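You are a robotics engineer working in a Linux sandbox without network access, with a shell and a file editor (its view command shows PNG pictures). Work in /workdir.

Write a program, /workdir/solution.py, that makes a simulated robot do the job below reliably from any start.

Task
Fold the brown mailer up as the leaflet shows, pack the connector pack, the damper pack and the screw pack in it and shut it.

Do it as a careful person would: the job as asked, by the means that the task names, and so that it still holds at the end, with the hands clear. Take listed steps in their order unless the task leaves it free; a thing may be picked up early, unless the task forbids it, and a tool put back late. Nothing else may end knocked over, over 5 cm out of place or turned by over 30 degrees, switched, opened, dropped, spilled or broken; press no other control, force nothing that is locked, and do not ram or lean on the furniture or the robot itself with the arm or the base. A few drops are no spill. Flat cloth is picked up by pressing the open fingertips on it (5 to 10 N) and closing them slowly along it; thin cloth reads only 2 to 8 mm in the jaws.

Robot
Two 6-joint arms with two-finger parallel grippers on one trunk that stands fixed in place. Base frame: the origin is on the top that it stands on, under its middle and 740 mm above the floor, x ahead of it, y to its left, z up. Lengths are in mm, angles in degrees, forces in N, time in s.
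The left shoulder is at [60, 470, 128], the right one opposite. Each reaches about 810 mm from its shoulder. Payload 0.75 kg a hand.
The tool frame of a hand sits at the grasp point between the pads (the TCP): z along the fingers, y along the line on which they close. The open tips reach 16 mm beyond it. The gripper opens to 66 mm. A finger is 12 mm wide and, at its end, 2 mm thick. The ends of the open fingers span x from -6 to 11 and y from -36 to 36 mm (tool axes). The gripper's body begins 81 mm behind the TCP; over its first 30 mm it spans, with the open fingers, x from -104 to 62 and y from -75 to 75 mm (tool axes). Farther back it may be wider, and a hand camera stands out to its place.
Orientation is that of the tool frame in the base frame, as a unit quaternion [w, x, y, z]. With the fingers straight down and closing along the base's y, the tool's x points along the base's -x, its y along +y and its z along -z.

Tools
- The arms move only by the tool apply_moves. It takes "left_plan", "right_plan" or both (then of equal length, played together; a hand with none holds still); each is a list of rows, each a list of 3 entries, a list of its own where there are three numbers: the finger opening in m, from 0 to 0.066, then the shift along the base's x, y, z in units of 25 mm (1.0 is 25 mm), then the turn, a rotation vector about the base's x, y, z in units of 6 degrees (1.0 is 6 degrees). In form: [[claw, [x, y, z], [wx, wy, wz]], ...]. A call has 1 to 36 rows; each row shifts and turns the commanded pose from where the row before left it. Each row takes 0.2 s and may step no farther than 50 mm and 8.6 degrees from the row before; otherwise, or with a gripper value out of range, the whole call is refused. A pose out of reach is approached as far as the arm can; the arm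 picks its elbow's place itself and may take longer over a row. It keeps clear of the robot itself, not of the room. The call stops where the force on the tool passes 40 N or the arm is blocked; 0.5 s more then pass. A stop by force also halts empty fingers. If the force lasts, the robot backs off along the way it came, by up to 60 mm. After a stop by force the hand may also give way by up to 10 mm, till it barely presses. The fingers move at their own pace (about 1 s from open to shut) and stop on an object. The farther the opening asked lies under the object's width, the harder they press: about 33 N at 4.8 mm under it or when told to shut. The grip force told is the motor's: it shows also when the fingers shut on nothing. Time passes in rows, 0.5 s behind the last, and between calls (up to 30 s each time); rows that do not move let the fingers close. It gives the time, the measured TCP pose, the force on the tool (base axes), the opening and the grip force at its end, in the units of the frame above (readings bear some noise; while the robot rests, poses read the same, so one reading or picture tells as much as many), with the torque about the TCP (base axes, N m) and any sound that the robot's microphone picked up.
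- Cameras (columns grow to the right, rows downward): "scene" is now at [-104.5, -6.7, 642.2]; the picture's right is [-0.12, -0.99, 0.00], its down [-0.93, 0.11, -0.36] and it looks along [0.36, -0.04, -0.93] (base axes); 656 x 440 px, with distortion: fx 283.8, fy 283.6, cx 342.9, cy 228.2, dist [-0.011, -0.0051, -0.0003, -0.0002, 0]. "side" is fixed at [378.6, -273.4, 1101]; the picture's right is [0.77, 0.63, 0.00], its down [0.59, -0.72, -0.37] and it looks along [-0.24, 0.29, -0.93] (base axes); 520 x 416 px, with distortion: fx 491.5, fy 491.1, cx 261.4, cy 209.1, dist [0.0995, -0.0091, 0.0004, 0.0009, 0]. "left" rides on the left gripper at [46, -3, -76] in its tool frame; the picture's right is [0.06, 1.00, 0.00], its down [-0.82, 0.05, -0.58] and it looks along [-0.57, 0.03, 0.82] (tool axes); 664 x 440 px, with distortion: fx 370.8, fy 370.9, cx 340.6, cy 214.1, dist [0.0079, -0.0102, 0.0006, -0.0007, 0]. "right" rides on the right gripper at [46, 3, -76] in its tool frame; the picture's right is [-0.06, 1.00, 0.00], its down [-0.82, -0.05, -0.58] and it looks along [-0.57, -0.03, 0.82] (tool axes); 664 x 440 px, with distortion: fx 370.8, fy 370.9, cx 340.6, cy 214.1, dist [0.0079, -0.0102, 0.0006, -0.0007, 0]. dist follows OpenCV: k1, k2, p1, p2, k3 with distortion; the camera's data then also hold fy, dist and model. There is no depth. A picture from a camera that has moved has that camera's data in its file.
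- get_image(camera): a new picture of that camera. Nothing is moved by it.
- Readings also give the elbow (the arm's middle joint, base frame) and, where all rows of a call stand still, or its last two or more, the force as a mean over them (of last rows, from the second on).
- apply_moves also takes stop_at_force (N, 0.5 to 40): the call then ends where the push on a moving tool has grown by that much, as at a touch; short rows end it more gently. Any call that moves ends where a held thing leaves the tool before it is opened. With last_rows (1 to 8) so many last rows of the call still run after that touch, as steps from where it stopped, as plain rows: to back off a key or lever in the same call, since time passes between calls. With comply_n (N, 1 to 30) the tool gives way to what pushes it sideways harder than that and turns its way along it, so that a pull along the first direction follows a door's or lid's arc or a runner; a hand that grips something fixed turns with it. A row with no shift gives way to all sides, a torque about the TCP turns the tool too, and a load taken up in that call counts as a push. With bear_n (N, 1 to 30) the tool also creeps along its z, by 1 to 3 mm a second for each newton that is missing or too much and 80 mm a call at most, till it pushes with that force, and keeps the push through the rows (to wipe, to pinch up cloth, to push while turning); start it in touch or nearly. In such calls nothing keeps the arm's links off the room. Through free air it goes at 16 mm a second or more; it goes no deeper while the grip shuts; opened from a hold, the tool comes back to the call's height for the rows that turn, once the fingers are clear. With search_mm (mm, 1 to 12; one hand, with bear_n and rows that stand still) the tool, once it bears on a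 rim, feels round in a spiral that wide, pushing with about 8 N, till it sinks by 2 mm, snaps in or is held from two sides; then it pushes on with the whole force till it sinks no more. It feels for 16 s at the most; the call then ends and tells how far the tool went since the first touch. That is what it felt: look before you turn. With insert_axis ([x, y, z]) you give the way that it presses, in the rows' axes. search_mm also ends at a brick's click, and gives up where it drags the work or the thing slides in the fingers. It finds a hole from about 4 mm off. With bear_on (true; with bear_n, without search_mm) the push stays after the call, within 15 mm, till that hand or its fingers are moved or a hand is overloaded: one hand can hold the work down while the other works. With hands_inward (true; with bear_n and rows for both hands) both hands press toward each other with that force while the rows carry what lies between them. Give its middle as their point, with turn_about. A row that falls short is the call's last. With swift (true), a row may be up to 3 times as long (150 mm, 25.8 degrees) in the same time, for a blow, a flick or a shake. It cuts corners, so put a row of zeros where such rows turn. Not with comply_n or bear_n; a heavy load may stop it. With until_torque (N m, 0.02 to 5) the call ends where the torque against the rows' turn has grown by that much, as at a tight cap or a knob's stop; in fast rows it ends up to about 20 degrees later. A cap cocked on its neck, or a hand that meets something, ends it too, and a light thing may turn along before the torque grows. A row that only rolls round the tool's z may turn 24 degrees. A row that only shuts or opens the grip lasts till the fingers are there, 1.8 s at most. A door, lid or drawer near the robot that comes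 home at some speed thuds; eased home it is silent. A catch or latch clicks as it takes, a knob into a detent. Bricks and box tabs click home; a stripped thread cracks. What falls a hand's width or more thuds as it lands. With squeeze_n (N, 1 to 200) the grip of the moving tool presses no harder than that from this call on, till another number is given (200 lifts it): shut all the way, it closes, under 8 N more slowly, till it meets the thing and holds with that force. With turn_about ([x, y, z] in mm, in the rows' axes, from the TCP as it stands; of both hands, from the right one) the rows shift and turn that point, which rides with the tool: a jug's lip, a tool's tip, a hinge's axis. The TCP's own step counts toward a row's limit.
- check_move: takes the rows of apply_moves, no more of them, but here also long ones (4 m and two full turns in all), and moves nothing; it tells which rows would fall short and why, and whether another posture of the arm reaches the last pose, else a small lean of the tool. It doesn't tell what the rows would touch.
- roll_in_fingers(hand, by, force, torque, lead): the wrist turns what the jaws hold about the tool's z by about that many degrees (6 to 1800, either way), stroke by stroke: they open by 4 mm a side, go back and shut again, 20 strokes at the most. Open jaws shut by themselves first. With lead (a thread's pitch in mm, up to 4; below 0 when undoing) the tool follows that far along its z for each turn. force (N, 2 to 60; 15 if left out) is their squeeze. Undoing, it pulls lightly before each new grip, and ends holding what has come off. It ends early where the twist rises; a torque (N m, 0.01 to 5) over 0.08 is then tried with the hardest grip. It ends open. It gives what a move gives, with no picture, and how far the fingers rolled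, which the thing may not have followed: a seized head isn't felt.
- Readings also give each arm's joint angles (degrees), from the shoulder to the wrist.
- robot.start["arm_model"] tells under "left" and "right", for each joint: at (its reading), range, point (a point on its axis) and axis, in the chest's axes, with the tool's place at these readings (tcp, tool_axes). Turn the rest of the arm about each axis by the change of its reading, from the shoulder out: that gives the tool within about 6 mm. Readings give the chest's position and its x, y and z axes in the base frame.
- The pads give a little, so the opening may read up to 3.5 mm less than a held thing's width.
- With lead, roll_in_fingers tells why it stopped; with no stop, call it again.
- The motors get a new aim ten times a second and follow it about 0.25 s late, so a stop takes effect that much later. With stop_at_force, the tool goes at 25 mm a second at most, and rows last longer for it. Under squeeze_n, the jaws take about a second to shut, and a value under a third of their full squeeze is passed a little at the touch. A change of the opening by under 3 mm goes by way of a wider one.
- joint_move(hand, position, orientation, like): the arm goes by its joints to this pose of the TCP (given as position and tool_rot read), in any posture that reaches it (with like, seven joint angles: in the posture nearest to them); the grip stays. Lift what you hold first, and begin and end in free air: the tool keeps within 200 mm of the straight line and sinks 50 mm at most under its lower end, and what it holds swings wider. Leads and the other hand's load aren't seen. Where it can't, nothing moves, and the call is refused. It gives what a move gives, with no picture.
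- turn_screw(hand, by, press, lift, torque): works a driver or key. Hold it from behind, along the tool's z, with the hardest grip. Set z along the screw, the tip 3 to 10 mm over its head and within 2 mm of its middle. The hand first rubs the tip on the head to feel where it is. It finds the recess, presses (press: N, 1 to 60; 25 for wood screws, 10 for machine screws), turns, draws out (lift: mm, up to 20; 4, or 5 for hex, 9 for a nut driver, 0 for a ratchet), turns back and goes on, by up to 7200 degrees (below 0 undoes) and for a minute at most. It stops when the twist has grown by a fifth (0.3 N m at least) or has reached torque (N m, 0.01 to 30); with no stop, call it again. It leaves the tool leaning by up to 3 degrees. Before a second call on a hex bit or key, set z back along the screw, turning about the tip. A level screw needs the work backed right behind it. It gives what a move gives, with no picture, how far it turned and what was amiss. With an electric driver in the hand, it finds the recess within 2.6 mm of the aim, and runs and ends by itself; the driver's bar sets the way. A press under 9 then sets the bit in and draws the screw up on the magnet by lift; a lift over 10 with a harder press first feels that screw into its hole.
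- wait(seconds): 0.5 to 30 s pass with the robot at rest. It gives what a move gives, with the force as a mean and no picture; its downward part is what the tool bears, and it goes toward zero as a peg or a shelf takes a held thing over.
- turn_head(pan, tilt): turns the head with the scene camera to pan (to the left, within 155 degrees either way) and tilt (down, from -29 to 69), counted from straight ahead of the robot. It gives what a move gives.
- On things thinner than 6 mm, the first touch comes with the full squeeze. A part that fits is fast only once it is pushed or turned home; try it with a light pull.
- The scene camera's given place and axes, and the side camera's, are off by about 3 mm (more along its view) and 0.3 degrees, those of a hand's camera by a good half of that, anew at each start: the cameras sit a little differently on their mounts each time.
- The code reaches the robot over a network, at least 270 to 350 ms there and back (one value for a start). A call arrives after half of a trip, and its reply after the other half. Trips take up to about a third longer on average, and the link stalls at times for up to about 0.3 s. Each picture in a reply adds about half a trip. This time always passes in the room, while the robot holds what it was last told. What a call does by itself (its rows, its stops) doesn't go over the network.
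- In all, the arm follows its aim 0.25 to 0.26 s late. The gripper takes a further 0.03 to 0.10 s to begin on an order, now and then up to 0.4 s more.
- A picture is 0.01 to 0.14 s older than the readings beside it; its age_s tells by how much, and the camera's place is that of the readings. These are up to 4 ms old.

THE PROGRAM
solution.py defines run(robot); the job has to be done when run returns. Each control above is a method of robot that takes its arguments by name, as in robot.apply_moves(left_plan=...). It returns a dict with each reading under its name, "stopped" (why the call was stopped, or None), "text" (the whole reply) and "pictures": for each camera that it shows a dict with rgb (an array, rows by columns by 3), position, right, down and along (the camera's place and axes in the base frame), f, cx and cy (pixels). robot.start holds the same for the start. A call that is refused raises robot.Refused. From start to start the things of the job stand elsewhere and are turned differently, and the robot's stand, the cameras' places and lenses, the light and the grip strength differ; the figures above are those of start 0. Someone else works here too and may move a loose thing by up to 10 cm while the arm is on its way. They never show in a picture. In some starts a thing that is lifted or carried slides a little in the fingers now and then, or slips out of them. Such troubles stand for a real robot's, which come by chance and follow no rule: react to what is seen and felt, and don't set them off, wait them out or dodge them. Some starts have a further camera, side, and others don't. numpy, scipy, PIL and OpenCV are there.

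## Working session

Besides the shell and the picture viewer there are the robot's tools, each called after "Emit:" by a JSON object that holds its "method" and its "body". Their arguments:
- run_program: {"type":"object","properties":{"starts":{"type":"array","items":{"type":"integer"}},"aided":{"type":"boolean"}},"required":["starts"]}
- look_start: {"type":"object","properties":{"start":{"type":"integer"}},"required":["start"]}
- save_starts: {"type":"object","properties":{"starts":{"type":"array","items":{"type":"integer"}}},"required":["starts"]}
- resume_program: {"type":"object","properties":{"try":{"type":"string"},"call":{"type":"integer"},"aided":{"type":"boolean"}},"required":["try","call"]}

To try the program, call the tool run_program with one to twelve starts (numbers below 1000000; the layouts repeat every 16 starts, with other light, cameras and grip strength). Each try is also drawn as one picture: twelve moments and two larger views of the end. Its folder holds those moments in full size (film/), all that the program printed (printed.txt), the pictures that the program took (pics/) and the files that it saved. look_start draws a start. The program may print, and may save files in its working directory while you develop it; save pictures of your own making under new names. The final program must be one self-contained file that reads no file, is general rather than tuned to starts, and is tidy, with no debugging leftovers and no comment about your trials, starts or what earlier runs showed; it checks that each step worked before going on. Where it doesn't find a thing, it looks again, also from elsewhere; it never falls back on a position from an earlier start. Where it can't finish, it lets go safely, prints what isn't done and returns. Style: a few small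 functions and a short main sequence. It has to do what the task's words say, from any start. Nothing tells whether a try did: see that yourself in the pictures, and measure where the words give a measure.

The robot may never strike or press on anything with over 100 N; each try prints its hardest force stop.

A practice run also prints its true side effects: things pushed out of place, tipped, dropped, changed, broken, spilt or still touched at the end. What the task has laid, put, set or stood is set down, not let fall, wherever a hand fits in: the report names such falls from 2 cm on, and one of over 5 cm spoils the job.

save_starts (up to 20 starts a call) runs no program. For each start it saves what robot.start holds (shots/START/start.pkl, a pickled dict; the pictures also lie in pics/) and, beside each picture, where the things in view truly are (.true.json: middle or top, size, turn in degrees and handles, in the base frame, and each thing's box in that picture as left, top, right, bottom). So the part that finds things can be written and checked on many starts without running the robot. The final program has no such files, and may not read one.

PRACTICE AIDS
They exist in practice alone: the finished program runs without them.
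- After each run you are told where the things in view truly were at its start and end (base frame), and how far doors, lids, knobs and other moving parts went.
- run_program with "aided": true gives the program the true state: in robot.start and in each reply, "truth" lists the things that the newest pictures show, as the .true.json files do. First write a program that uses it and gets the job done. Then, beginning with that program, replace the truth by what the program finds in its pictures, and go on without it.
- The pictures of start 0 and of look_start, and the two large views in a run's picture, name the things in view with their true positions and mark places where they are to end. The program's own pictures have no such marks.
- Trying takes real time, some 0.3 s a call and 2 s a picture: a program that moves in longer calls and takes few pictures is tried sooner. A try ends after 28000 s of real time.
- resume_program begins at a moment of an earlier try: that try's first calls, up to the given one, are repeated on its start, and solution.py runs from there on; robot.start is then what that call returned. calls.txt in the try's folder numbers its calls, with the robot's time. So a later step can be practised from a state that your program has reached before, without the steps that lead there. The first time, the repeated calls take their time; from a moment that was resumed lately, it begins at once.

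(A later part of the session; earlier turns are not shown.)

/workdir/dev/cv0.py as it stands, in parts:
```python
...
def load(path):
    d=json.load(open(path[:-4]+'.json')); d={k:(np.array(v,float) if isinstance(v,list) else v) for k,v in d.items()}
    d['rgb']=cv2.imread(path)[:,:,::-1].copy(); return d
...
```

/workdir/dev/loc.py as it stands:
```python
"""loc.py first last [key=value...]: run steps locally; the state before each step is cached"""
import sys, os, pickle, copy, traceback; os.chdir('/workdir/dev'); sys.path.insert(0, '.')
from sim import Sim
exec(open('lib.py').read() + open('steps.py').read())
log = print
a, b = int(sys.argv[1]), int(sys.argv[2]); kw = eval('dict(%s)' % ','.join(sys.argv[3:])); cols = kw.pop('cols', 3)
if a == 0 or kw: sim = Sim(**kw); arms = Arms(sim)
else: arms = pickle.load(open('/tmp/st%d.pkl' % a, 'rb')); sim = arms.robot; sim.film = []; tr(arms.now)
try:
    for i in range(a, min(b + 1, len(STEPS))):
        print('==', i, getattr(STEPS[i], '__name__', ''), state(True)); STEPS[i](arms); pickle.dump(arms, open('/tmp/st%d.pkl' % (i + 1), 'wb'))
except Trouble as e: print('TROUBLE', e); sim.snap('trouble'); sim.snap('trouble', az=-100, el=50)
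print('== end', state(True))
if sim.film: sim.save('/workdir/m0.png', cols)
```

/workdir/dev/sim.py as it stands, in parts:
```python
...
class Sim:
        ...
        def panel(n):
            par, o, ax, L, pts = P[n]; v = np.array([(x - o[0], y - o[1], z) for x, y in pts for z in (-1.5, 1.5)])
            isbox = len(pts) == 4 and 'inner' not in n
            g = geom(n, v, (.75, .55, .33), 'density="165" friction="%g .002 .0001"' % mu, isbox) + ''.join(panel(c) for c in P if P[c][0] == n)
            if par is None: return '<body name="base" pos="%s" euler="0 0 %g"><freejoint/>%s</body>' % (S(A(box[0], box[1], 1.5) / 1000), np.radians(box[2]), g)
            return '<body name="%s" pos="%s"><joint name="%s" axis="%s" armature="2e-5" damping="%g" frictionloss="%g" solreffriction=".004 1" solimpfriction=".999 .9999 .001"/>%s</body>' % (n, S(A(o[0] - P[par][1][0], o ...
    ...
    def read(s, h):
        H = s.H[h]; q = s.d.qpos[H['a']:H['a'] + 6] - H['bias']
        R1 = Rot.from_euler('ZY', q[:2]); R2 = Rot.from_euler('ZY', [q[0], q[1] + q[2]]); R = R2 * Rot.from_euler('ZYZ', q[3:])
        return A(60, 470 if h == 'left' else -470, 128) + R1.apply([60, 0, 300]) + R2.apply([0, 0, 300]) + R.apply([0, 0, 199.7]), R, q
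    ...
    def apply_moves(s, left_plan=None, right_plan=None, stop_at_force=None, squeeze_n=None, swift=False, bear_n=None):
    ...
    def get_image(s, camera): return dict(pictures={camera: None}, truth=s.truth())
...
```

```bash
cd /workdir; cp dev/lib.py dev/lib1.py; cp dev/vis.py dev/vis1.py; cp /tmp/cal.py /tmp/cal2.py dev/
cat > dev/dbg.py <<'E'
import pickle
np.set_printoptions(precision=1, suppress=True, linewidth=200)
_log = open('log.txt', 'w')
def log(*a): print(*a, file=_log, flush=True)
TT = {}
def tr(r):
    for t in r.get('truth', []):
        n = t['name'].replace('brown mailer ', '').replace('left', 'R').replace('right', 'L')
        TT[''.join(w[0] for w in n.split()) if ' ' in n else n] = t
def true_box(): m = TT['bm']; return flat(m['centre'][0], m['centre'][1], (m['yaw'] - 90 + 65) % 180 - 65)
_shown = {}
def state(full=False):
    if 'bm' not in TT: return ''
    m = TT['bm']; now = {n: round(t['now']) for n, t in sorted(TT.items()) if 'now' in t}; now['box'] = '%.0f,%.0f,%.0f/%.0f/%.0f' % (*m['centre'], true_box().yaw, m['tilt'])
    new = {n: v for n, v in now.items() if (v != _shown.get(n) or full if n == 'box' else abs(v - (0 if full else _shown.get(n, 0))) > 1)}
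    _shown.update(new); return ' '.join('%s=%s' % x for x in new.items())
def note_joints(h, q, seen={}):
    if (q[4] < 14 or q[4] > 123 or abs(q[3]) > 165 or abs(q[5]) > 165 or q[1] > 67 or q[2] > 168 or q[2] < 30): _low[h] = q
_low = {}
def note(s, hands):
    tr(s.now)
    if _low: log('   !! joints', _low); _low.clear()
    extra = [l for l in s.now['text'].split('\n') if not l.startswith(('clock', 'left_', 'right_', 'chest', 'head', 'left joints', 'right joints'))]
    if extra: log('   !!', ' | '.join(extra)[:300])
    if FRESH and not hasattr(s.robot, 'snap'): tr(s.robot.get_image(camera=FRESH))
    B = true_box() if 'bm' in TT else flat(0, 0, 0); f = lambda v: '(%d %d %d)' % tuple(np.round(v))
    log('%.0f' % s.now['clock'], *['%s%s e%s r%.0f F%s g%.0f' % (NAME[h][0], f(B.local(s.pose(h).at)), f(B.rot.inv().apply(s.pose(h).at - s.goal[h].at)), np.degrees((s.pose(h).rot * s.goal[h].rot.inv()).magnitude()), f(B.rot.inv().apply(s.force(h))), s.pose(h).gap) for h in hands], '|', state())
def snap(arms, label='', **kw):
    if hasattr(arms.robot, 'snap'): arms.robot.snap(label, **kw)
    elif SNAP: tr(arms.robot.get_image(camera=SNAP)); log('  #', label, state())
SNAP = 'side'; FRESH = None
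E
cat > dev/lib.py <<'E'
import cv2
import numpy as np
from scipy.optimize import least_squares
from scipy.spatial.transform import Rotation as Rot

L, R = 1, -1
NAME = {L: 'left', R: 'right'}
TIP = np.array([4., 0, 16])


class Trouble(Exception):
    """A step did not work."""


def vec(*v): return np.array(v, float)
def cos(a): return np.cos(np.radians(a))
def sin(a): return np.sin(np.radians(a))
def euler(axes, angles): return Rot.from_euler(axes, angles, degrees=True)
def flat(x, y, yaw): return Frame(vec(x, y, 0), euler('z', yaw))


class Frame:
    """A place and axes; for a hand, those of its fingertips, with the gap between them."""

    def __init__(self, at, rot, gap=0):
        self.at, self.rot, self.gap = at, rot, gap

    @property
    def yaw(self): return np.degrees(np.arctan2(*self.rot.apply([1, 0, 0])[1::-1]))
    def world(self, p): return self.at + self.rot.apply(p)
    def local(self, p): return self.rot.inv().apply(p - self.at)
    def shifted(self, x=0, y=0, z=0): return Frame(self.at + (x, y, z), self.rot, self.gap)
    def back(self, by): return Frame(self.world((0, 0, -by)), self.rot, self.gap)
    def opened(self, gap): return Frame(self.at, self.rot, gap)
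    def carry(self, other): return Frame(self.world(other.at), self.rot * other.rot, other.gap)
    def relative(self, other): return Frame(self.local(other.at), self.rot.inv() * other.rot, other.gap)

    def hinged(self, point, axis, angle):
        rot = self.rot * Rot.from_rotvec(vec(*axis) * angle, degrees=True)
        return Frame(self.world(point) - rot.apply(point), rot)

    def hand(self, p, heading, pitch, roll=0, gap=0, side=L):
        """A hand's pose in this frame; with no roll the jaws close sideways. Side R mirrors it."""
        return self.carry(Frame(vec(*p) * (1, side, 1), euler('ZYZ', [side * heading, 90 + pitch, side * roll]), gap))


def shoulder(h): return vec(60, 470 * h, 128)


def forward(h, q):
    fore = euler('ZY', [q[0], q[1] + q[2]])
    tool = fore * euler('ZYZ', q[3:])
    elbow = shoulder(h) + euler('ZY', q[:2]).apply([60, 0, 300])
    return Frame(elbow + fore.apply([0, 0, 300]) + tool.apply(TIP + (0, 0, 199.7)), tool)


def joints(h, pose):
    wrist = pose.world(-TIP - (0, 0, 199.7)) - shoulder(h)
    span, upper, crank = min(np.linalg.norm(wrist), 605), np.hypot(60, 300), np.arctan2(60, 300)
    waist = np.arctan2(wrist[1], wrist[0])
    lean = np.arctan2(np.hypot(*wrist[:2]), wrist[2]) - np.arccos((upper ** 2 + span ** 2 - 300 ** 2) / (2 * upper * span))
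    bend = np.arccos((span ** 2 - upper ** 2 - 300 ** 2) / (600 * upper))
    hand = (Rot.from_euler('ZY', [waist, lean + bend]).inv() * pose.rot).as_euler('ZYZ')
    return np.degrees(np.r_[waist, lean - crank, bend + crank, hand])


def with_offsets(h, pose, offsets):
    q = joints(h, pose)
    moved = forward(h, q + offsets)
    return Frame(pose.at + moved.at - forward(h, q).at, moved.rot, pose.gap)


class Arms:
    """Moves the hands through poses, allowing for the joints' offsets and for sag."""

    def __init__(self, robot):
        self.robot, self.now = robot, robot.start
        self.offsets = {h: np.zeros(6) for h in NAME}
        self.trim = {h: np.zeros(3) for h in NAME}
        self.sent = {h: self.reading(h) for h in NAME}
        self.goal = dict(self.sent)

    def reading(self, h):
        rot = Rot.from_quat(np.roll(self.now[NAME[h] + '_tool_rot'], -1))
        return Frame(self.now[NAME[h] + '_position'] + rot.apply(TIP), rot, self.now[NAME[h] + '_finger_gap'])

    def pose(self, h): return with_offsets(h, self.reading(h), self.offsets[h])
    def force(self, h): return vec(*self.now[NAME[h] + '_wrist_force'])

    def between(self, h, end, n):
        """n poses on the way to end: the tips go straight, the wrist turns by its joints."""
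        start = self.goal[h]
        turns = np.linspace(joints(h, start), joints(h, end), n + 1)
        places = np.linspace([*start.at, start.gap], [*end.at, end.gap], n + 1)
        return [Frame(p[:3], forward(h, q).rot, p[3]) for p, q in zip(places, turns)]

    def row(self, h, pose):
        old, new = self.sent[h], with_offsets(h, pose.shifted(*self.trim[h]), -self.offsets[h])
        self.sent[h], self.goal[h] = new, pose
        note_joints(h, joints(h, new))  # DBG
        return [float(np.clip(pose.gap, 0, 66)) / 1000, ((new.world(-TIP) - old.world(-TIP)) / 25).tolist(),
                ((new.rot * old.rot.inv()).as_rotvec(degrees=True) / 6).tolist()]

    def move(self, paths, step=40, rest=0, **options):
        """Leads each hand through its poses, step mm a row, and then stands still for rest rows."""
        paths = {h: p if isinstance(p, list) else [p] for h, p in paths.items()}
        rows = {h: [] for h in paths}
        for k in range(max(map(len, paths.values()))):
            ends, n = {h: p[min(k, len(p) - 1)] for h, p in paths.items()}, 1
            for h, end in ends.items():
                way = self.between(h, end, 6)
                swing = 6 * max(np.degrees((b.rot * a.rot.inv()).magnitude()) for a, b in zip(way, way[1:]))
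                n = max(n, swing / 7.8, np.linalg.norm(end.at - way[0].at) / step, abs(end.gap - way[0].gap) / 13)
            for h, end in ends.items():
                rows[h] += [self.row(h, p) for p in self.between(h, end, int(np.ceil(n)))[1:]]
        for plan in rows.values():
            plan += [[plan[-1][0], [0, 0, 0], [0, 0, 0]]] * rest
        for i in range(0, len(plan), 36):
            self.now = self.robot.apply_moves(**{NAME[h] + '_plan': r[i:i + 36] for h, r in rows.items()}, **options)
            note(self, paths)  # DBG
            if self.now['stopped'] or 'out of reach' in self.now['text']:
                raise Trouble('a move was cut short')

    def resync(self, h):
        """Takes the hand's measured place for its aim, after a call that has changed the aim."""
        self.trim[h] = np.zeros(3)
        self.row(h, Frame(self.pose(h).at, self.goal[h].rot, self.goal[h].gap))

    def settle(self, *hands, within=1.5):
        """Corrects the aim until hands in free air are where they should be."""
        for _ in range(3):
            off = {h: self.goal[h].at - self.pose(h).at for h in hands}
            if max(abs(o).max() for o in off.values()) < within:
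                break
            for h in hands:
                self.trim[h] = np.clip(self.trim[h] + off[h], -20, 20)
            self.move({h: self.goal[h] for h in hands})

    def press(self, h, force):
        """Lowers the aim until the hand presses down with about that force."""
        for _ in range(10):
            short = force - self.force(h)[2]
            if short < 2:
                return
            self.move({h: self.goal[h].shifted(z=-np.clip(short * .7, 2, 6))})
        raise Trouble('the hand found nothing to press on')
E
cat > dev/steps.py <<'E'
EDGE = 335
def see(arms): return true_box()
def front(box, angle): return box.hinged((59.2, 0, 1.5), (0, -1, 0), angle)
def rear(box, angle): return box.hinged((-59.2, 0, 1.5), (0, 1, 0), angle)
def glide(box, goal, n=4): return [flat(*p) for p in np.linspace([*box.at[:2], box.yaw], [*goal.at[:2], goal.yaw], n + 1)[1:]]

def tow_to_edge(arms):
    box = see(arms)
    pin = flat(0, 0, 0).hand(box.world((40, 20 + box.yaw, 3)), -85, 52)
    arms.move({L: [pin.shifted(z=130), pin.shifted(z=10)]})
    arms.move({L: pin}, rest=4, bear_n=3)
    for _ in range(2):
        arms.move({L: arms.goal[L].shifted(*((EDGE - 22, -150) - arms.pose(L).at[:2]))}, step=14, bear_n=3)
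    arms.move({L: arms.goal[L].shifted(z=60)})
    arms.resync(L)
    arms.move({L: flat(0, 0, 0).hand((300, 120, 150), -90, 48, 90)})
    snap(arms, 'towed', el=45, dist=800)

def raise_front_wall(arms):
    box, goal = see(arms), flat(EDGE - 46, -90, 90)
    def grip(box, angle, gap=0): return front(box, angle).hand((87, -30, 1.5), 180, 0, 90, gap)
    ready = grip(box, 32, 66)
    out = ready.shifted(*box.rot.apply((40, 0, 0)))
    arms.move({R: [out.shifted(z=90), out]})
    arms.settle(R)
    arms.move({R: ready}, step=15)
    snap(arms, 'ready', az=-100, el=10, dist=450)
    arms.move({R: ready.opened(0)}, rest=2)
    arms.move({R: [grip(box, a) for a in (60, 90)]})
    snap(arms, 'up', az=-100)
    arms.move({R: [grip(b, 90) for b in glide(box, goal)]})
    for a in (110, 130, 152):
        arms.move({R: grip(goal, a)})
    snap(arms, 'over')
    arms.move({R: [grip(goal, a) for a in (120, 90, 65)]})
    arms.move({R: [grip(goal, 65, 20), grip(goal, 65, 20).back(60), goal.hand((0, -30, 130), 180, 90, 90)]})

def raise_back_wall(arms):
    box = see(arms)
    hold = box.hand((0, -25, 4), 180, 50, 90)
    def push(angle, r, y=-25, swing=0, off=2): return box.hand(rear(flat(0, 0, 0), angle).world((-59.2 - r, y, -off)), swing, np.interp(angle, [0, 30, 70, 110, 165], [30, 15, 15, 25, 55]))
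    under = push(0, 222, -66, 20, 20)
    arms.move({L: [hold.shifted(z=80), hold.shifted(z=80), hold.shifted(z=15)], R: [under.shifted(y=-25, z=110), under.shifted(y=-25), under]})
    arms.settle(L, R, within=3)
    arms.move({L: hold.shifted(z=-8)}, step=10)
    arms.press(L, 16)
    snap(arms, 'under', dist=800, at=(0, -80, 50))
    arms.move({R: [push(a, r, y, s) for a, r, y, s in ((8, 220, -66, 20), (20, 215, -60, 15), (35, 205, -50, 10), (50, 190, -40, 5), (65, 170, -25, 0), (75, 120, -25, 0), (75, 50, -25, 0))]}, step=25)
    snap(arms, 'behind')
    for a in (95, 110, 122):
        arms.move({R: push(a, 50)}, step=10)
    snap(arms, 'back')
    arms.move({L: [hold.back(30), hold.back(90), hold.back(90).shifted(y=110)]})
    for a in (140, 155, 168):
        arms.move({R: push(a, 50)}, step=10)
    snap(arms, 'over')
    arms.move({R: [push(a, 52, off=6) for a in (150, 125, 100, 75)]}, step=20)
    snap(arms, 'back')

STEPS = [tow_to_edge, raise_front_wall, raise_back_wall]
E
sed -i "s/exec(open('lib.py').read() + open('steps.py').read())/exec(open('lib.py').read() + open('dbg.py').read() + open('steps.py').read())/; s/arms = Arms(sim)/arms = Arms(sim); tr(arms.now)/" dev/loc.py
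time python3 dev/loc.py 0 2
```

```text
== 0 tow_to_edge box=165,-93,1/-15/0
5 l(43 5 19) e(3 0 6) r1 F(1 0 2) g0 | 
6 l(43 4 7) e(3 -2 4) r1 F(-1 4 5) g0 | box=165,-94,1/-15/0
9 l(87 -4 7) e(-8 -12 4) r1 F(-5 2 2) g0 | box=218,-125,2/-18/0
10 l(90 -3 7) e(-10 -14 4) r1 F(-4 1 3) g0 | box=225,-123,2/-17/0
12 l(99 8 53) e(-1 -3 -10) r1 F(-1 0 -2) g0 | 
   !! joints {1: array([-41.1,  -4.1, 117.9, -45.1,  45.4, 165.7])}
15 l(4 253 155) e(3 -1 5) r0 F(1 -3 0) g0 | box=225,-123,1/-17/0
== 1 raise_front_wall box=225,-123,1/-17/0
19 r(125 -29 21) e(2 1 5) r1 F(1 -1 1) g66 | 
20 r(123 -30 16) e(0 0 -1) r1 F(1 -1 2) g66 | 
   !! HIT right finger1/table 11.8
21 r(109 -33 9) e(26 -3 -7) r5 F(13 2 2) g66 | 
   !! HIT right finger1/table 36.1
24 r(120 -32 0) e(43 -2 -16) r9 F(22 8 -6) g6 | box=230,-125,2/-17/0
   !! HIT right finger1/table 30.2
27 r(99 -32 23) e(-1 -1 -6) r1 F(3 2 0) g0 | box=183,-115,1/-14/0
31 r(111 113 27) e(0 -1 -2) r1 F(0 -5 0) g0 | 
32 r(109 105 20) e(-5 0 -7) r1 F(0 4 0) g0 | 
   !! joints {-1: array([ 48.2,  20.3, 112.9,  61.7,  29.1, 177.2])}
40 r(111 99 17) e(-5 2 -6) r86 F(-1 4 -1) g0 | 
   !! right row 10 out of reach: limit [ 48.2  20.3 112.9  61.7  29.1 177.2]
43 r(115 96 16) e(-1 -1 -7) r4 F(2 1 -1) g0 | 
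TROUBLE a move was cut short
== end box=183,-115,1/-14/0
real	0m10.937s
user	0m6.917s
sys	0m0.194s
```

View /workdir/m0.png

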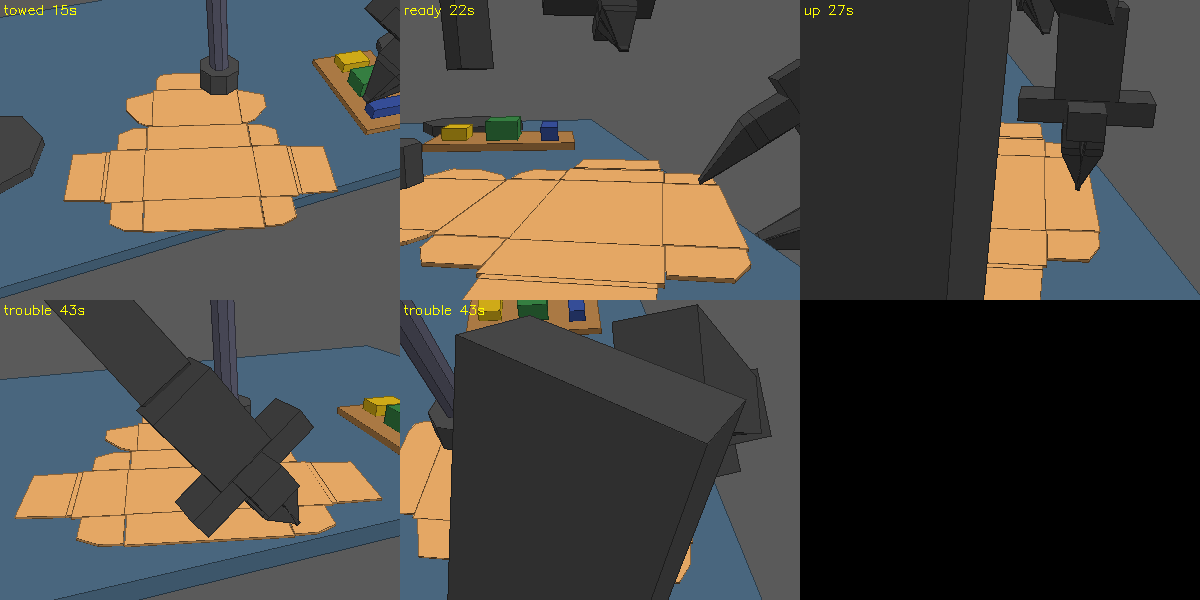

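```bash
cd /workdir/dev; cat > /tmp/j.py <<'E'
exec(open('lib.py').read() + open('dbg.py').read() + open('steps.py').read())
for roll in (90,-90):
    def grip(box, angle, gap=0): return front(box, angle).hand((87, -30, 1.5), 180, 0, roll, gap)
    for b,a in [(flat(275,-130,-35),32),(flat(275,-170,0),32),(flat(275,-130,-35),90),(flat(280,-110,30),90)]+[(flat(289,-90,90),a) for a in (65,90,110,130,140,152)]+[(flat(289,-90,105),a) for a in (130,152)]: print(roll,round(b.yaw),a,joints(R,grip(b,a)))
E
python3 /tmp/j.py; grep -n "" ../runs/005_start6/printed.txt | cut -c1-200 | head -20
```

```text
90 -35 32 [ 21.7  36.8  95.5  45.1  89.3 -51.8]
90 0 32 [ 29.7  54.6  59.4  28.2 117.2 -59.4]
90 -35 90 [ 48.9  12.9 109.8   0.   57.3  -6.1]
90 30 90 [ 52.2  27.2  86.9   0.   65.9 -67.8]
90 90 65 [  64.8   66.6   17.7  -11.8  118.1 -118.7]
90 90 90 [  59.9   35.4   72.7    0.    72.  -120.1]
90 90 110 [  54.4   23.9   95.5   16.3   45.2 -135.6]
90 90 130 [ 47.9  19.9 112.3  60.2  29.7 178.8]
90 90 140 [ 44.7  21.1 118.4  89.2  33.  148. ]
90 90 152 [ 41.3  25.7 123.1 111.1  45.3 123.2]
90 105 130 [ 46.3  23.3 106.4  55.6  41.7 171. ]
90 105 152 [ 38.7  29.8 114.2  90.8  53.9 131.7]
-90 -35 32 [ 21.1  35.9  97.4  44.8  88.9 127.2]
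-90 0 32 [ 29.   53.7  61.2  27.4 116.7 119.4]
-90 -35 90 [ 48.7  11.6 111.7   0.   56.7 173.7]
-90 30 90 [ 51.3  26.7  87.8   0.   65.5 111.3]
-90 90 65 [ 64.1  66.6  17.7 -12.  117.9  60.6]
-90 90 90 [59.1 36.2 71.2  0.  72.6 59.1]
-90 90 110 [53.5 24.7 94.2 16.4 46.  43.6]
-90 90 130 [ 47.1  20.7 111.   59.4  30.6  -1. ]
-90 90 140 [ 43.9  21.9 117.   87.6  33.6 -31. ]
-90 90 152 [ 40.4  26.3 121.7 109.5  45.4 -55.6]
-90 105 130 [ 45.8  24.3 104.7  54.9  42.5  -8.5]
-90 105 152 [ 38.3  30.6 112.4  89.7  54.2 -47.1]
```

```bash
cd /workdir; python3 - <<'E'
s=open('dev/steps.py').read()
s=s.replace("180, 0, 90, gap)","180, 0, -90, gap)")
s=s.replace("""    arms.move({R: [grip(box, a) for a in (60, 90)]})
""","""    arms.move({R: grip(box, 60)})
""").replace("[grip(b, 90) for b in glide(box, goal)]","[grip(b, a) for b, a in zip(glide(box, goal), (70, 80, 90, 90))]")
s=s.replace("(120, 90, 65)]","(130, 110, 80)]").replace("grip(goal, 65, 20)","grip(goal, 80, 20)").replace("180, 90, 90)]})","0, 60, 0)]})").replace("goal.hand((0, -30, 130)","goal.hand((-60, -30, 130)")
s=s.replace("""    arms.move({L: pin}, rest=4, bear_n=3)
""","""    arms.move({L: pin.shifted(z=-8)}, step=10)
    arms.press(L, 9)
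""").replace("step=14, bear_n=3)","step=14)").replace("    arms.resync(L)\n","").replace("-90, 48, 90)})","-90, 48)})")
s=s.replace("hold = box.hand((0, -25, 4), 180, 50, 90)","hold, steep = box.hand((5, -25, 4), 180, 50, -90), box.hand((5, -25, 20), 180, 72, -90)").replace("[hold.shifted(z=80), hold.shifted(z=80), hold.shifted(z=15)]","[steep.shifted(z=80), steep, hold.shifted(z=15)]")
open('dev/steps.py','w').write(s)
E
time python3 dev/loc.py 0 2
```

```text
== 0 tow_to_edge box=165,-93,1/-15/0
5 l(43 5 19) e(3 0 6) r1 F(1 0 2) g0 | 
6 l(43 4 7) e(4 -2 12) r1 F(-2 4 9) g0 | box=165,-95,1/-15/0
9 l(62 3 7) e(-14 -15 12) r2 F(-6 1 5) g0 | box=233,-140,2/-18/0
10 l(63 5 7) e(-18 -20 12) r2 F(-5 -2 5) g0 | box=246,-139,1/-18/0
11 l(79 21 49) e(-1 0 -6) r0 F(0 0 -1) g0 | box=248,-137,1/-17/0
13 l(-24 259 148) e(1 -2 -2) r0 F(2 -4 0) g0 | 
== 1 raise_front_wall box=248,-137,1/-17/0
18 r(125 -29 21) e(2 1 5) r1 F(1 -1 2) g66 | 
19 r(123 -30 16) e(0 0 -1) r1 F(1 0 1) g66 | 
   !! HIT right finger0/table 1.7
21 r(85 -33 10) e(3 -3 -6) r1 F(5 1 0) g66 | 
   !! HIT right finger0/table 16.9
23 r(105 -31 7) e(16 -4 -9) r3 F(5 1 1) g8 | fw=10 box=242,-136,1/-18/0
25 r(93 -29 33) e(7 -3 7) r2 F(6 -4 17) g5 | fw=45 box=235,-135,1/-18/0
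29 r(105 -32 31) e(-7 -3 2) r2 F(-8 0 8) g12 | fw=35 box=277,-138,5/83/4
30 r(113 -30 25) e(5 5 -2) r0 F(2 1 0) g0 | fw=22 box=284,-148,2/90/0
32 r(102 -29 17) e(3 6 -6) r1 F(3 0 0) g0 | fw=16
   !! HIT right rail/base 17.5
34 r(97 -37 30) e(6 -2 15) r2 F(-7 6 24) g0 | box=284,-147,2/90/0
   !! HIT right rail/base 16.0
37 r(122 -34 26) e(0 1 -2) r1 F(-6 1 0) g0 | box=284,-148,2/90/0
42 r(-1 -31 123) e(1 4 -7) r1 F(3 -1 0) g0 | box=284,-148,1/90/0
== 2 raise_back_wall fw=16 box=284,-148,1/90/0
   !! joints {1: array([-65.2,  66.4,  17.7,  -7.6,  79.6, -64.9])}
   !! left row 13 out of reach: far
46 l(32 -26 108) e(27 -1 89) r22 F(1 -1 1) g0 r(-275 -59 89) e(7 7 109) r8 F(3 2 1) g0 | 
TROUBLE a move was cut short
== end fw=16 box=284,-148,1/90/0
real	0m13.031s
user	0m8.406s
sys	0m0.162s
```

View /workdir/m0.png

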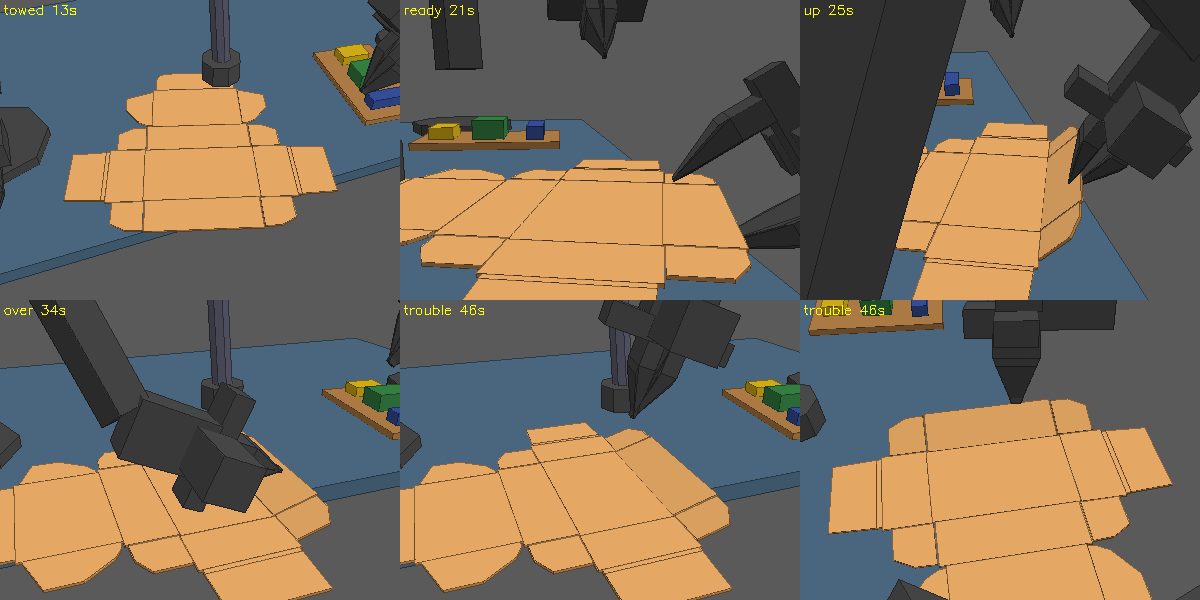

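```bash
cd /workdir; cat > dev/vis.py <<'E'


def blank():
    """The mailer's panels, name: (parent, point on the crease, its axis, clockwise outline), as they lie flat."""
    def both(half): return half + [(x, -y) for x, y in half[::-1]]
    panels = {'base': (None, None, None, both([(-59.2, 98.2), (59.2, 98.2)])),
              'front': ('base', (59.2, 0), (0, -1), both([(59.2, 95), (121.5, 95)])),
              'back': ('base', (-59.2, 0), (0, 1), both([(-122, 95), (-59.2, 95)])),
              'lid': ('back', (-122, 0), (0, 1), both([(-235, 87), (-122, 87)])),
              'tuck': ('lid', (-235, 0), (0, 1), both([(-291, 62), (-285, 75), (-272, 81), (-235, 81)]))}
    ear = [(61.1, 95), (61.1, 149), (104, 149), (118, 124), (119, 95)]
    for h in NAME:
        for name, parent, y, outline in (
                ('front ear', 'front', 95, ear), ('back ear', 'back', 95, [(-x, y) for x, y in ear[::-1]]),
                ('outer', 'base', 98.2, [(-60, 98.2), (-60, 161.4), (60, 161.4), (60, 98.2)]),
                ('top', ('outer', h), 161.4, [(-56, 161.4), (-56, 168.2), (56, 168.2), (56, 161.4)]),
                ('inner', ('top', h), 168.2, [(-56, 168.2), (-53, 229.5), (53, 229.5), (56, 168.2)]),
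                ('wing', 'lid', 87, [(-229, 87), (-210, 140), (-172, 140), (-152, 130), (-135, 113), (-126, 97), (-125, 87)])):
            panels[name, h] = (parent, (0, h * y), (h, 0), [(x, h * y) for x, y in outline[::h]])
    return panels


PANELS = blank()


def folded(box, angles):
    """For each panel, the frame that takes it from the flat blank to where it is at these crease angles."""
    frames = {'base': box}
    for name, (parent, point, axis, _) in PANELS.items():
        if parent:
            frames[name] = frames[parent].hinged((*point, 1.5), (*axis, 0), angles[name]) if name in angles else frames[parent]
    return frames


def rim(outline):
    """Points along an outline, and the outward normals there."""
    points, normals = [], []
    for a, b in zip(outline, outline[1:] + outline[:1]):
        side = vec(*b, 0) - (*a, 0)
        n = max(1, int(np.linalg.norm(side) / 5))
        points += [(*a, 1.5) + side * (i + .5) / n for i in range(n)]
        normals += [vec(-side[1], side[0], 0) / np.linalg.norm(side)] * n
    return np.array(points), np.array(normals)


RIMS = {name: rim(panel[3]) for name, panel in PANELS.items()}


def sample(image, px):
    found = cv2.remap(image, np.float32(px).reshape(len(px), -1, 2), None, cv2.INTER_LINEAR, borderMode=cv2.BORDER_REPLICATE)
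    return found.reshape(px.shape[:-1] + image.shape[2:])


class View:
    """A picture with its camera."""

    def __init__(self, picture, hand=None, reading=None):
        self.hand, self.reading = hand, reading
        self.told = self.camera = Frame(vec(*picture['position']), Rot.from_matrix(np.transpose([picture[k] for k in ('right', 'down', 'along')])))
        self.focal, self.middle = vec(picture['f'], picture.get('fy', picture['f'])), vec(picture['cx'], picture['cy'])
        self.dist = picture.get('dist', [0] * 5)
        self.rgb = cv2.GaussianBlur(np.float32(picture['rgb']), (0, 0), .8)
        self.warmth = (self.rgb[..., 0] - self.rgb[..., 2]) / (self.rgb.sum(2) + 30)
        bright = self.rgb.max(2)
        dark = cv2.morphologyEx(np.uint8((bright < .42 * np.percentile(bright, 90)) & (abs(self.warmth) < .1)), cv2.MORPH_OPEN, np.ones((5, 5)))
        self.dark = np.float32(cv2.dilate(dark, np.ones((9, 9))))

    def pixels(self, points):
        p = (points - self.camera.at) @ self.camera.rot.as_matrix()
        x, y = np.moveaxis(p[..., :2] / np.maximum(p[..., 2:], 5), -1, 0)
        k1, k2, p1, p2, k3 = self.dist
        r = np.minimum(x * x + y * y, 2.5)
        k = 1 + k1 * r + k2 * r ** 2 + k3 * r ** 3 + 2 * p1 * y + 2 * p2 * x
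        return np.stack([x * k + p2 * r, y * k + p1 * r], -1) * self.focal + self.middle

    def shows(self, px):
        """Which of these pixels are in the picture and not on one of the robot's dark limbs."""
        return np.all((px > 2) & (px < vec(*self.dark.shape[::-1]) - 3), -1) & (sample(self.dark, px) < .1)

    def silhouette(self, frames):
        mask = np.zeros_like(self.dark)
        for name, frame in frames.items():
            corners = frame.world([(*p, z) for p in PANELS[name][3] for z in (0, 3)])
            cv2.fillConvexPoly(mask, cv2.convexHull(np.int32(self.pixels(corners).round())), 1)
        return mask

    def matches(self, frames, reach):
        """Pairs points on the model's silhouette with the card's edge within reach (mm) of them."""
        mask, found = self.silhouette(frames), []
        for name, frame in frames.items():
            points, normals = RIMS[name]
            eye = frame.local(self.camera.at) - points
            points = points - np.outer(np.sign(eye[:, 2] * (eye * normals).sum(1)), (0, 0, 1.5))
            px = self.pixels(frame.world(points))
            out = (self.pixels(frame.world(points + np.cross(normals, (0, 0, 1)))) - px) @ [[0, -1], [1, 0]] * np.sign(eye[:, 2:])
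            out /= np.linalg.norm(out, axis=1, keepdims=True) + 1e-9
            span = np.clip(reach * self.focal[0] / np.linalg.norm(eye, axis=1), 2, 60)
            probes = px[:, None] + out[:, None] * np.outer(span, np.linspace(-1, 1, 41))[..., None]
            drop = sample(self.warmth, probes - 1.5 * out[:, None]) - sample(self.warmth, probes + 1.5 * out[:, None])
            edge = probes[np.arange(len(px)), drop.argmax(1)]
            clear = sample(mask, px + 3 * out) + sample(mask, probes[:, -1] + 2 * out) < .1
            good = clear & (drop.max(1) > .045) & self.shows(px) & self.shows(edge)
            if good.any():
                found.append((self, name, points[good], edge[good], out[good] / span[good, None]))
        return found


class Eyes:
    """Keeps a model of the mailer, and of the errors of joints and cameras, fitted to pictures."""

    def __init__(self, arms):
        self.arms = arms
        self.mounts = {h: np.zeros(6) for h in (L, R, None)}
        self.mailer = {'place': np.zeros(3)}

    @property
    def box(self): return flat(*self.mailer['place'])

    def look(self, h=None):
        name = NAME.get(h, 'scene')
        return self.aim(View(self.arms.robot.get_image(camera=name)['pictures'][name], h, h and self.arms.reading(h)))

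    def aim(self, view):
        h, camera = view.hand, view.told
        if h:
            camera = with_offsets(h, view.reading, self.arms.offsets[h]).carry(view.reading.relative(camera))
        view.camera = camera.carry(Frame(self.mounts[h][:3], Rot.from_rotvec(self.mounts[h][3:], degrees=True)))
        return view

    def fit(self, views, free, reaches=(16, 12, 8, 6, 4, 3, 2, 2)):
        """Adjusts free, a list of (dict, key, spread), to the pictures. Returns the share of edges that agree."""
        starts = [np.copy(store[key]) for store, key, _ in free]
        x = np.zeros(sum(s.size for s in starts))

        def adopt(x):
            for (store, key, spread), start, part in zip(free, starts, np.split(x, np.cumsum([s.size for s in starts]))):
                store[key] = start + spread * part.reshape(start.shape)
            for view in views:
                self.aim(view)
            return folded(self.box, self.mailer)

        def misses(x):
            frames = adopt(x)
            return 4 * np.concatenate([((view.pixels(frames[name].world(points)) - edge) * out).sum(1)
                                       for view, name, points, edge, out in pairs])
        for reach in reaches:
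            frames = adopt(x)
            pairs = [pair for view in views for pair in view.matches(frames, reach)]
            if not pairs:
                return 0
            miss = misses(x)
            slopes = np.array([misses(x + .01 * unit) - miss for unit in np.eye(len(x))]) / .01
            change = np.zeros_like(x)
            for _ in range(8):
                weighted = slopes * .3 / (1 + (miss + change @ slopes) ** 2)
                change = -np.linalg.solve(weighted @ slopes.T + np.eye(len(x)), weighted @ miss + x)
            x = x + change
        self.pairs = pairs  # DBG
        return np.mean(abs(misses(x)) < 2)

    def calibrate(self, views):
        free = [(self.mailer, 'place', vec(8, 8, 2)), (self.mounts, None, vec(3, 3, 5, .3, .3, .3))]
        for h in NAME:
            free += [(self.arms.offsets, h, vec(1, 1, 1, 3, 3, 3)), (self.mounts, h, vec(2, 2, 3, .2, .2, .2))]
        return self.fit(views, free, (25, 20, 14, 10, 6, 4, 2, 1.5, 1.5))
E
cat >> dev/dbg.py <<'E'
def draw(eyes, view, scale=1, crop=None):
    im = cv2.resize(view.rgb[..., ::-1].astype('uint8'), None, fx=scale, fy=scale, interpolation=cv2.INTER_AREA if scale < 1 else cv2.INTER_CUBIC)
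    for n, f in folded(eyes.box, eyes.mailer).items():
        cv2.polylines(im, [np.int32(((view.pixels(f.world([(*p, 1.5) for p in PANELS[n][3]])) + .5) * scale - .5) * 8)], True, (0, 255, 0), 1, cv2.LINE_AA, 3)
    if crop:
        c = view.pixels(eyes.box.world((-20, 0, 40))) * scale; im = cv2.getRectSubPix(im, crop, tuple(map(float, c)))
    return im
E
cat > /tmp/c3.py <<'E'
import os,sys,time; os.chdir('/workdir/dev')
exec(open('lib.py').read()+open('dbg.py').read()+open('vis.py').read())
class Rb: pass
for run in ('014_start7','014_start22','014_start27'):
  for sel in (range(11),(0,2,4,6,8),(1,3,5,7,9)):
    out,m=pickle.load(open('../runs/%s/cal.pkl'%run,'rb')); rb=Rb(); rb.start=out[1][2]; arms=Arms(rb); eyes=Eyes(arms)
    V=[View(out[0][1])]
    for i,(h,pic,now,p) in enumerate(out[1:]):
        arms.now=now
        if i//2 in sel: V.append(View(pic,h,arms.reading(h)))
    T=vec(*m['centre'][:2],m['yaw']-90); eyes.mailer['place']=T+(4,-4,1); t=time.time()
    q=eyes.calibrate(V); P=lambda h:flat(250,-70,0).hand((0,90,30),-90,70,90,side=h)
    print(run,'%.2f %.0fs'%(q,time.time()-t),eyes.mailer['place']-T,*[(with_offsets(h,P(h),arms.offsets[h]).at-P(h).at) for h in NAME],arms.offsets[L],eyes.mounts[None])
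print([np.round(flat(*T[:2],0).local(o[3][:3])).tolist()+o[3][3:6].tolist() if len(o[3])>6 else o[3] for o in out[1::2]])
E
python3 /tmp/c3.py
```

```text
014_start7 0.90 16s [6.6 2.5 0. ] [ 4.3 -2.7  4.3] [6.1 7.5 7.8] [ 0.6 -0.2 -0.2 -1.4 -0.6 -2.2] [-1.5 -1.4  2.3  0.2  0.1 -0.4]
014_start7 0.91 8s [5.7 3.1 0. ] [ 3.5 -1.9  5.1] [5.5 7.8 7.8] [ 0.6 -0.5  0.1 -1.4 -0.7 -2.3] [-1.8 -0.9  1.9  0.1  0.1 -0.3]
014_start7 0.92 7s [ 5.9  2.  -0. ] [ 3.4 -3.2  4.2] [5.4 7.2 7.7] [ 0.5 -0.2 -0.3 -1.4 -0.6 -2.2] [-1.3 -0.9  1.9  0.1  0.1 -0.3]
014_start22 0.93 17s [ 1.3 -0.2 -0.5] [ 0.8 -0.9  1.5] [ 1.3 -0.5  0.4] [ 0.5  0.  -0.2 -1.4  0.2 -0.9] [ 2.  -0.8  9.   0.1  0.2 -0.1]
014_start22 0.95 5s [ 1.2 -0.2 -0.5] [ 0.5 -0.5  1.9] [ 1.2 -0.5  0.3] [ 0.4 -0.1 -0.1 -1.4  0.2 -1. ] [ 2.1 -0.8  9.   0.1  0.2 -0.1]
014_start22 0.93 5s [ 1.8 -2.1 -0.6] [ 1.5 -2.5  1.9] [ 1.5 -2.3  0. ] [ 0.4  0.2 -0.7 -1.3  0.4 -0.9] [ 2.9 -1.2  9.4  0.1  0.3  0. ]
014_start27 0.92 9s [-0.1  1.8  0.2] [-0.8 -0.9 -1.2] [ 0.5 -0.3 -0.2] [-0.3  0.5 -0.8  0.8  0.8 -3. ] [ 0.4  2.4  6.8 -0.1  0.1  0.1]
014_start27 0.95 7s [-0.2  1.3  0.3] [-1.  -0.7 -0.5] [ 0.4 -0.4 -0.2] [-0.3  0.3 -0.6  0.8  0.7 -3.2] [ 0.8  2.4  6.8 -0.1  0.  -0.1]
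014_start27 0.91 7s [1.2 2.3 0.2] [ 0.5 -0.4 -1.3] [2.  0.3 0.4] [-0.2  0.5 -0.8  0.8  0.9 -2.9] [ 0.2  1.6  7.5 -0.   0.   0.1]
[(-30, 90, 130, 0, 90, 90), (0, 150, 120, 0, 90, 0), (0, 150, 100, 0, 70, 0), (30, 170, 130, 0, 105, 0), (-30, 100, 110, 0, 55, 90), (100, 100, 110, 0, 70, -60), (120, 100, 100, 45, 70, 0), (60, 150, 80, 35, 40, 90), (40, 120, 160, 0, 25, 130), (20, 90, 50, 0, 90, 90), (-30, 90, 130, 0, 90, 90)]
```

```bash
cd /workdir; python3 - <<'E'
s=open('dev/vis.py').read()
a=s.index("    def matches(self"); b=s.index("class Eyes")
s=s[:a]+'''    def contour(self, frames, reach):
        """Per panel: its points on the model's silhouette, their pixels, the outward direction and reach (mm) in pixels."""
        mask = self.silhouette(frames)
        for name, frame in frames.items():
            points, normals = RIMS[name]
            eye = frame.local(self.camera.at) - points
            points = points - np.outer(np.sign(eye[:, 2] * (eye * normals).sum(1)), (0, 0, 1.5))
            px = self.pixels(frame.world(points))
            out = (self.pixels(frame.world(points + np.cross(normals, (0, 0, 1)))) - px) @ [[0, -1], [1, 0]] * np.sign(eye[:, 2:])
            out /= np.linalg.norm(out, axis=1, keepdims=True) + 1e-9
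            span = np.clip(reach * self.focal[0] / np.linalg.norm(eye, axis=1, keepdims=True), 2, 60)
            good = (sample(mask, px + 3 * out) + sample(mask, px + (span + 2) * out) < .1) & self.shows(px)
            if good.any():
                yield name, points[good], px[good], out[good], span[good]

    def step(self, px, out):
        """How much warmer the colour is on the inner side of these pixels than on the outer."""
        return sample(self.warmth, px - out) - sample(self.warmth, px + out)

    def matches(self, frames, reach):
        """Pairs the model's silhouette with the card's edge near it."""
        for name, points, px, out, span in self.contour(frames, reach):
            probes = px + np.multiply.outer(np.linspace(-1, 1, 41), out * span)
            drop = self.step(probes, 1.5 * out)
            edge = probes[drop.argmax(0), np.arange(len(px))]
            good = (drop.max(0) > .045) & self.shows(edge)
            if good.any():
                yield self, name, points[good], edge[good], (out / span)[good]

    def agreement(self, frames):
        """The share of the model's silhouette that lies on an edge of the card."""
        steps = [self.step(px, 2 * out) for _, _, px, out, _ in self.contour(frames, 2)]
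        return np.mean(np.concatenate(steps + [np.zeros(10)]) > .045)


'''+s[b:]
s=s.replace("""            if not pairs:
                return 0
""","""            if not pairs:
                break
""").replace("""        self.pairs = pairs  # DBG
        return np.mean(abs(misses(x)) < 2)
""","""        adopt(x)
""").replace(" Returns the share of edges that agree.","").replace("return self.fit(views, free, (25","self.fit(views, free, (25").replace("{'place': np.zeros(3)}","{'place': vec(180, -40, 0)}")
s+='''
    def search(self, view, far=160, turn=60):
        """Puts the model where its silhouette suits the picture best, within far mm and turn degrees."""
        frames, shifts = folded(self.box, self.mailer), np.arange(-far, far + 1, 8)
        grid = np.array([(x, y, 0) for x in shifts for y in shifts])
        best = []
        for yaw in np.arange(-turn, turn + 1, 4):
            place = self.mailer['place'] + (0, 0, yaw)
            frames = folded(flat(*place), self.mailer)
            steps = [view.step(view.pixels(frames[name].world(points[::3]) + grid[:, None]), 4 * out[::3])
                     for name, points, _, out, _ in view.contour(frames, 8)]
            score = np.clip(np.hstack(steps), -.15, .15).mean(1)
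            best.append((score.max(), *place + grid[score.argmax()]))
        self.mailer['place'] = vec(*max(best)[1:])


def table_edge(view):
    """The x at which the table's colour ends."""
    xs = np.arange(220, 520)
    profile = np.percentile(sample(view.warmth, view.pixels(vec(*[[(x, y, 0) for y in range(-350, 200, 5)] for x in xs]))), 15, axis=1)
    return xs[4 + np.argmax(profile[8:] - profile[:-8])]
'''
open('dev/vis.py','w').write(s)
E
cat > /tmp/c4.py <<'E'
import os,sys,time,json; os.chdir('/workdir/dev')
exec(open('lib.py').read()+open('dbg.py').read()+open('vis.py').read())
class Rb: pass
ims=[]
for i in range(16):
    rb=Rb(); rb.start=pickle.load(open('../shots/%d/start.pkl'%i,'rb')); arms=Arms(rb); eyes=Eyes(arms); v=View(rb.start['pictures']['scene'])
    TT.clear(); tr({'truth':json.load(open('../shots/%d/pics/000_scene.true.json'%i))['things']}); t=time.time()
    eyes.search(v); eyes.fit([v],[(eyes.mailer,'place',vec(10,10,3))]); B=true_box() if 'bm' in TT else flat(0,0,0)
    print(i,eyes.mailer['place'],eyes.mailer['place']-(*B.at[:2],B.yaw),'%.2f %.1fs'%(v.agreement(folded(eyes.box,{})),time.time()-t),table_edge(v),rb.start['head pan, tilt'],arms.pose(L).at.round(),arms.pose(R).at.round())
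    G=np.array([[(x,y,0) for y in range(450,-450,-3)] for x in range(480,-120,-3)],float); im=sample(v.rgb,v.pixels(G))[...,::-1].astype('uint8').copy(); im[(480-table_edge(v))//3,::6]=(0,0,255); ims.append(im)
cv2.imwrite('../m0.png',np.vstack([np.hstack(ims[i:i+4]) for i in range(0,16,4)]))
E
python3 /tmp/c4.py
```

```text
0 [171.2 -86.7 -24.1] [-0.8  0.3 -0.1] 0.92 1.3s 340 [-6.9, 68.8] [311. 483. 215.] [ 391. -469.  187.]
1 [177.4 -41.6 -24.4] [-2.6  1.4 -0.4] 0.93 2.4s 338 [10.0, 59.0] [270. 316. 316.] [ 391. -470.  188.]
2 [170.  -78.8  28.1] [ 2.  -0.8  0.1] 0.87 1.8s 342 [27.2, 68.8] [349. 379. 300.] [ 391. -470.  187.]
3 [179.2 -32.7 -11.9] [ 0.2 -3.7  0.1] 0.91 2.8s 341 [33.2, 68.8] [307. 373. 257.] [ 391. -471.  187.]
4 [ 182.  -102.4   19.7] [ 1.  -4.4 -0.3] 0.86 2.1s 340 [5.1, 61.1] [368. 408. 295.] [ 391. -470.  187.]
5 [ 151.8 -105.6  -20. ] [-0.2  2.4  0. ] 0.92 2.6s 338 [10.8, 64.0] [304. 414. 303.] [ 391. -470.  187.]
6 [159.2 -91.5 -15.7] [-5.8  1.5 -0.7] 0.92 2.5s 336 [0.6, 63.3] [307. 424. 236.] [ 391. -470.  188.]
7 [185.  -44.4   6.6] [ 2.   4.6 -0.4] 0.95 1.7s 341 [14.4, 59.3] [287. 379. 315.] [ 391. -471.  187.]
8 [175.7 -46.7  22.9] [ 0.7 -5.7 -0.1] 0.86 2.6s 341 [22.4, 68.8] [265. 321. 317.] [ 392. -470.  188.]
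9 [171.  -91.4 -26.1] [-4.   4.6 -0.1] 0.92 2.5s 336 [20.7, 65.1] [291. 335. 267.] [ 391. -471.  187.]
10 [163.2 -94.2 -35. ] [-1.8 -1.2 -0. ] 0.92 2.6s 337 [15.3, 68.8] [347. 374. 290.] [ 391. -469.  188.]
11 [183.5 -80.1  20.3] [ 4.5 -0.1  0.3] 0.87 1.1s 347 [2.6, 65.4] [295. 395. 271.] [ 391. -470.  187.]
12 [169.3 -57.5 -23.5] [-4.7  3.5 -0.5] 0.91 1.4s 336 [-5.8, 68.8] [313. 349. 213.] [ 391. -471.  187.]
13 [179.1 -63.7  19.2] [-1.9  2.3  0.2] 0.87 2.2s 337 [1.1, 62.1] [362. 434. 240.] [ 391. -470.  188.]
14 [165.4 -55.4  19.5] [-3.6 -2.4  0.5] 0.89 2.0s 336 [27.2, 68.8] [329. 416. 239.] [285.  14. 189.]
15 [192.4 -40.   27.5] [-5.6  3.  -0.5] 0.89 2.4s 384 [12.8, 59.6] [328. 455. 312.] [ 391. -470.  187.]
```

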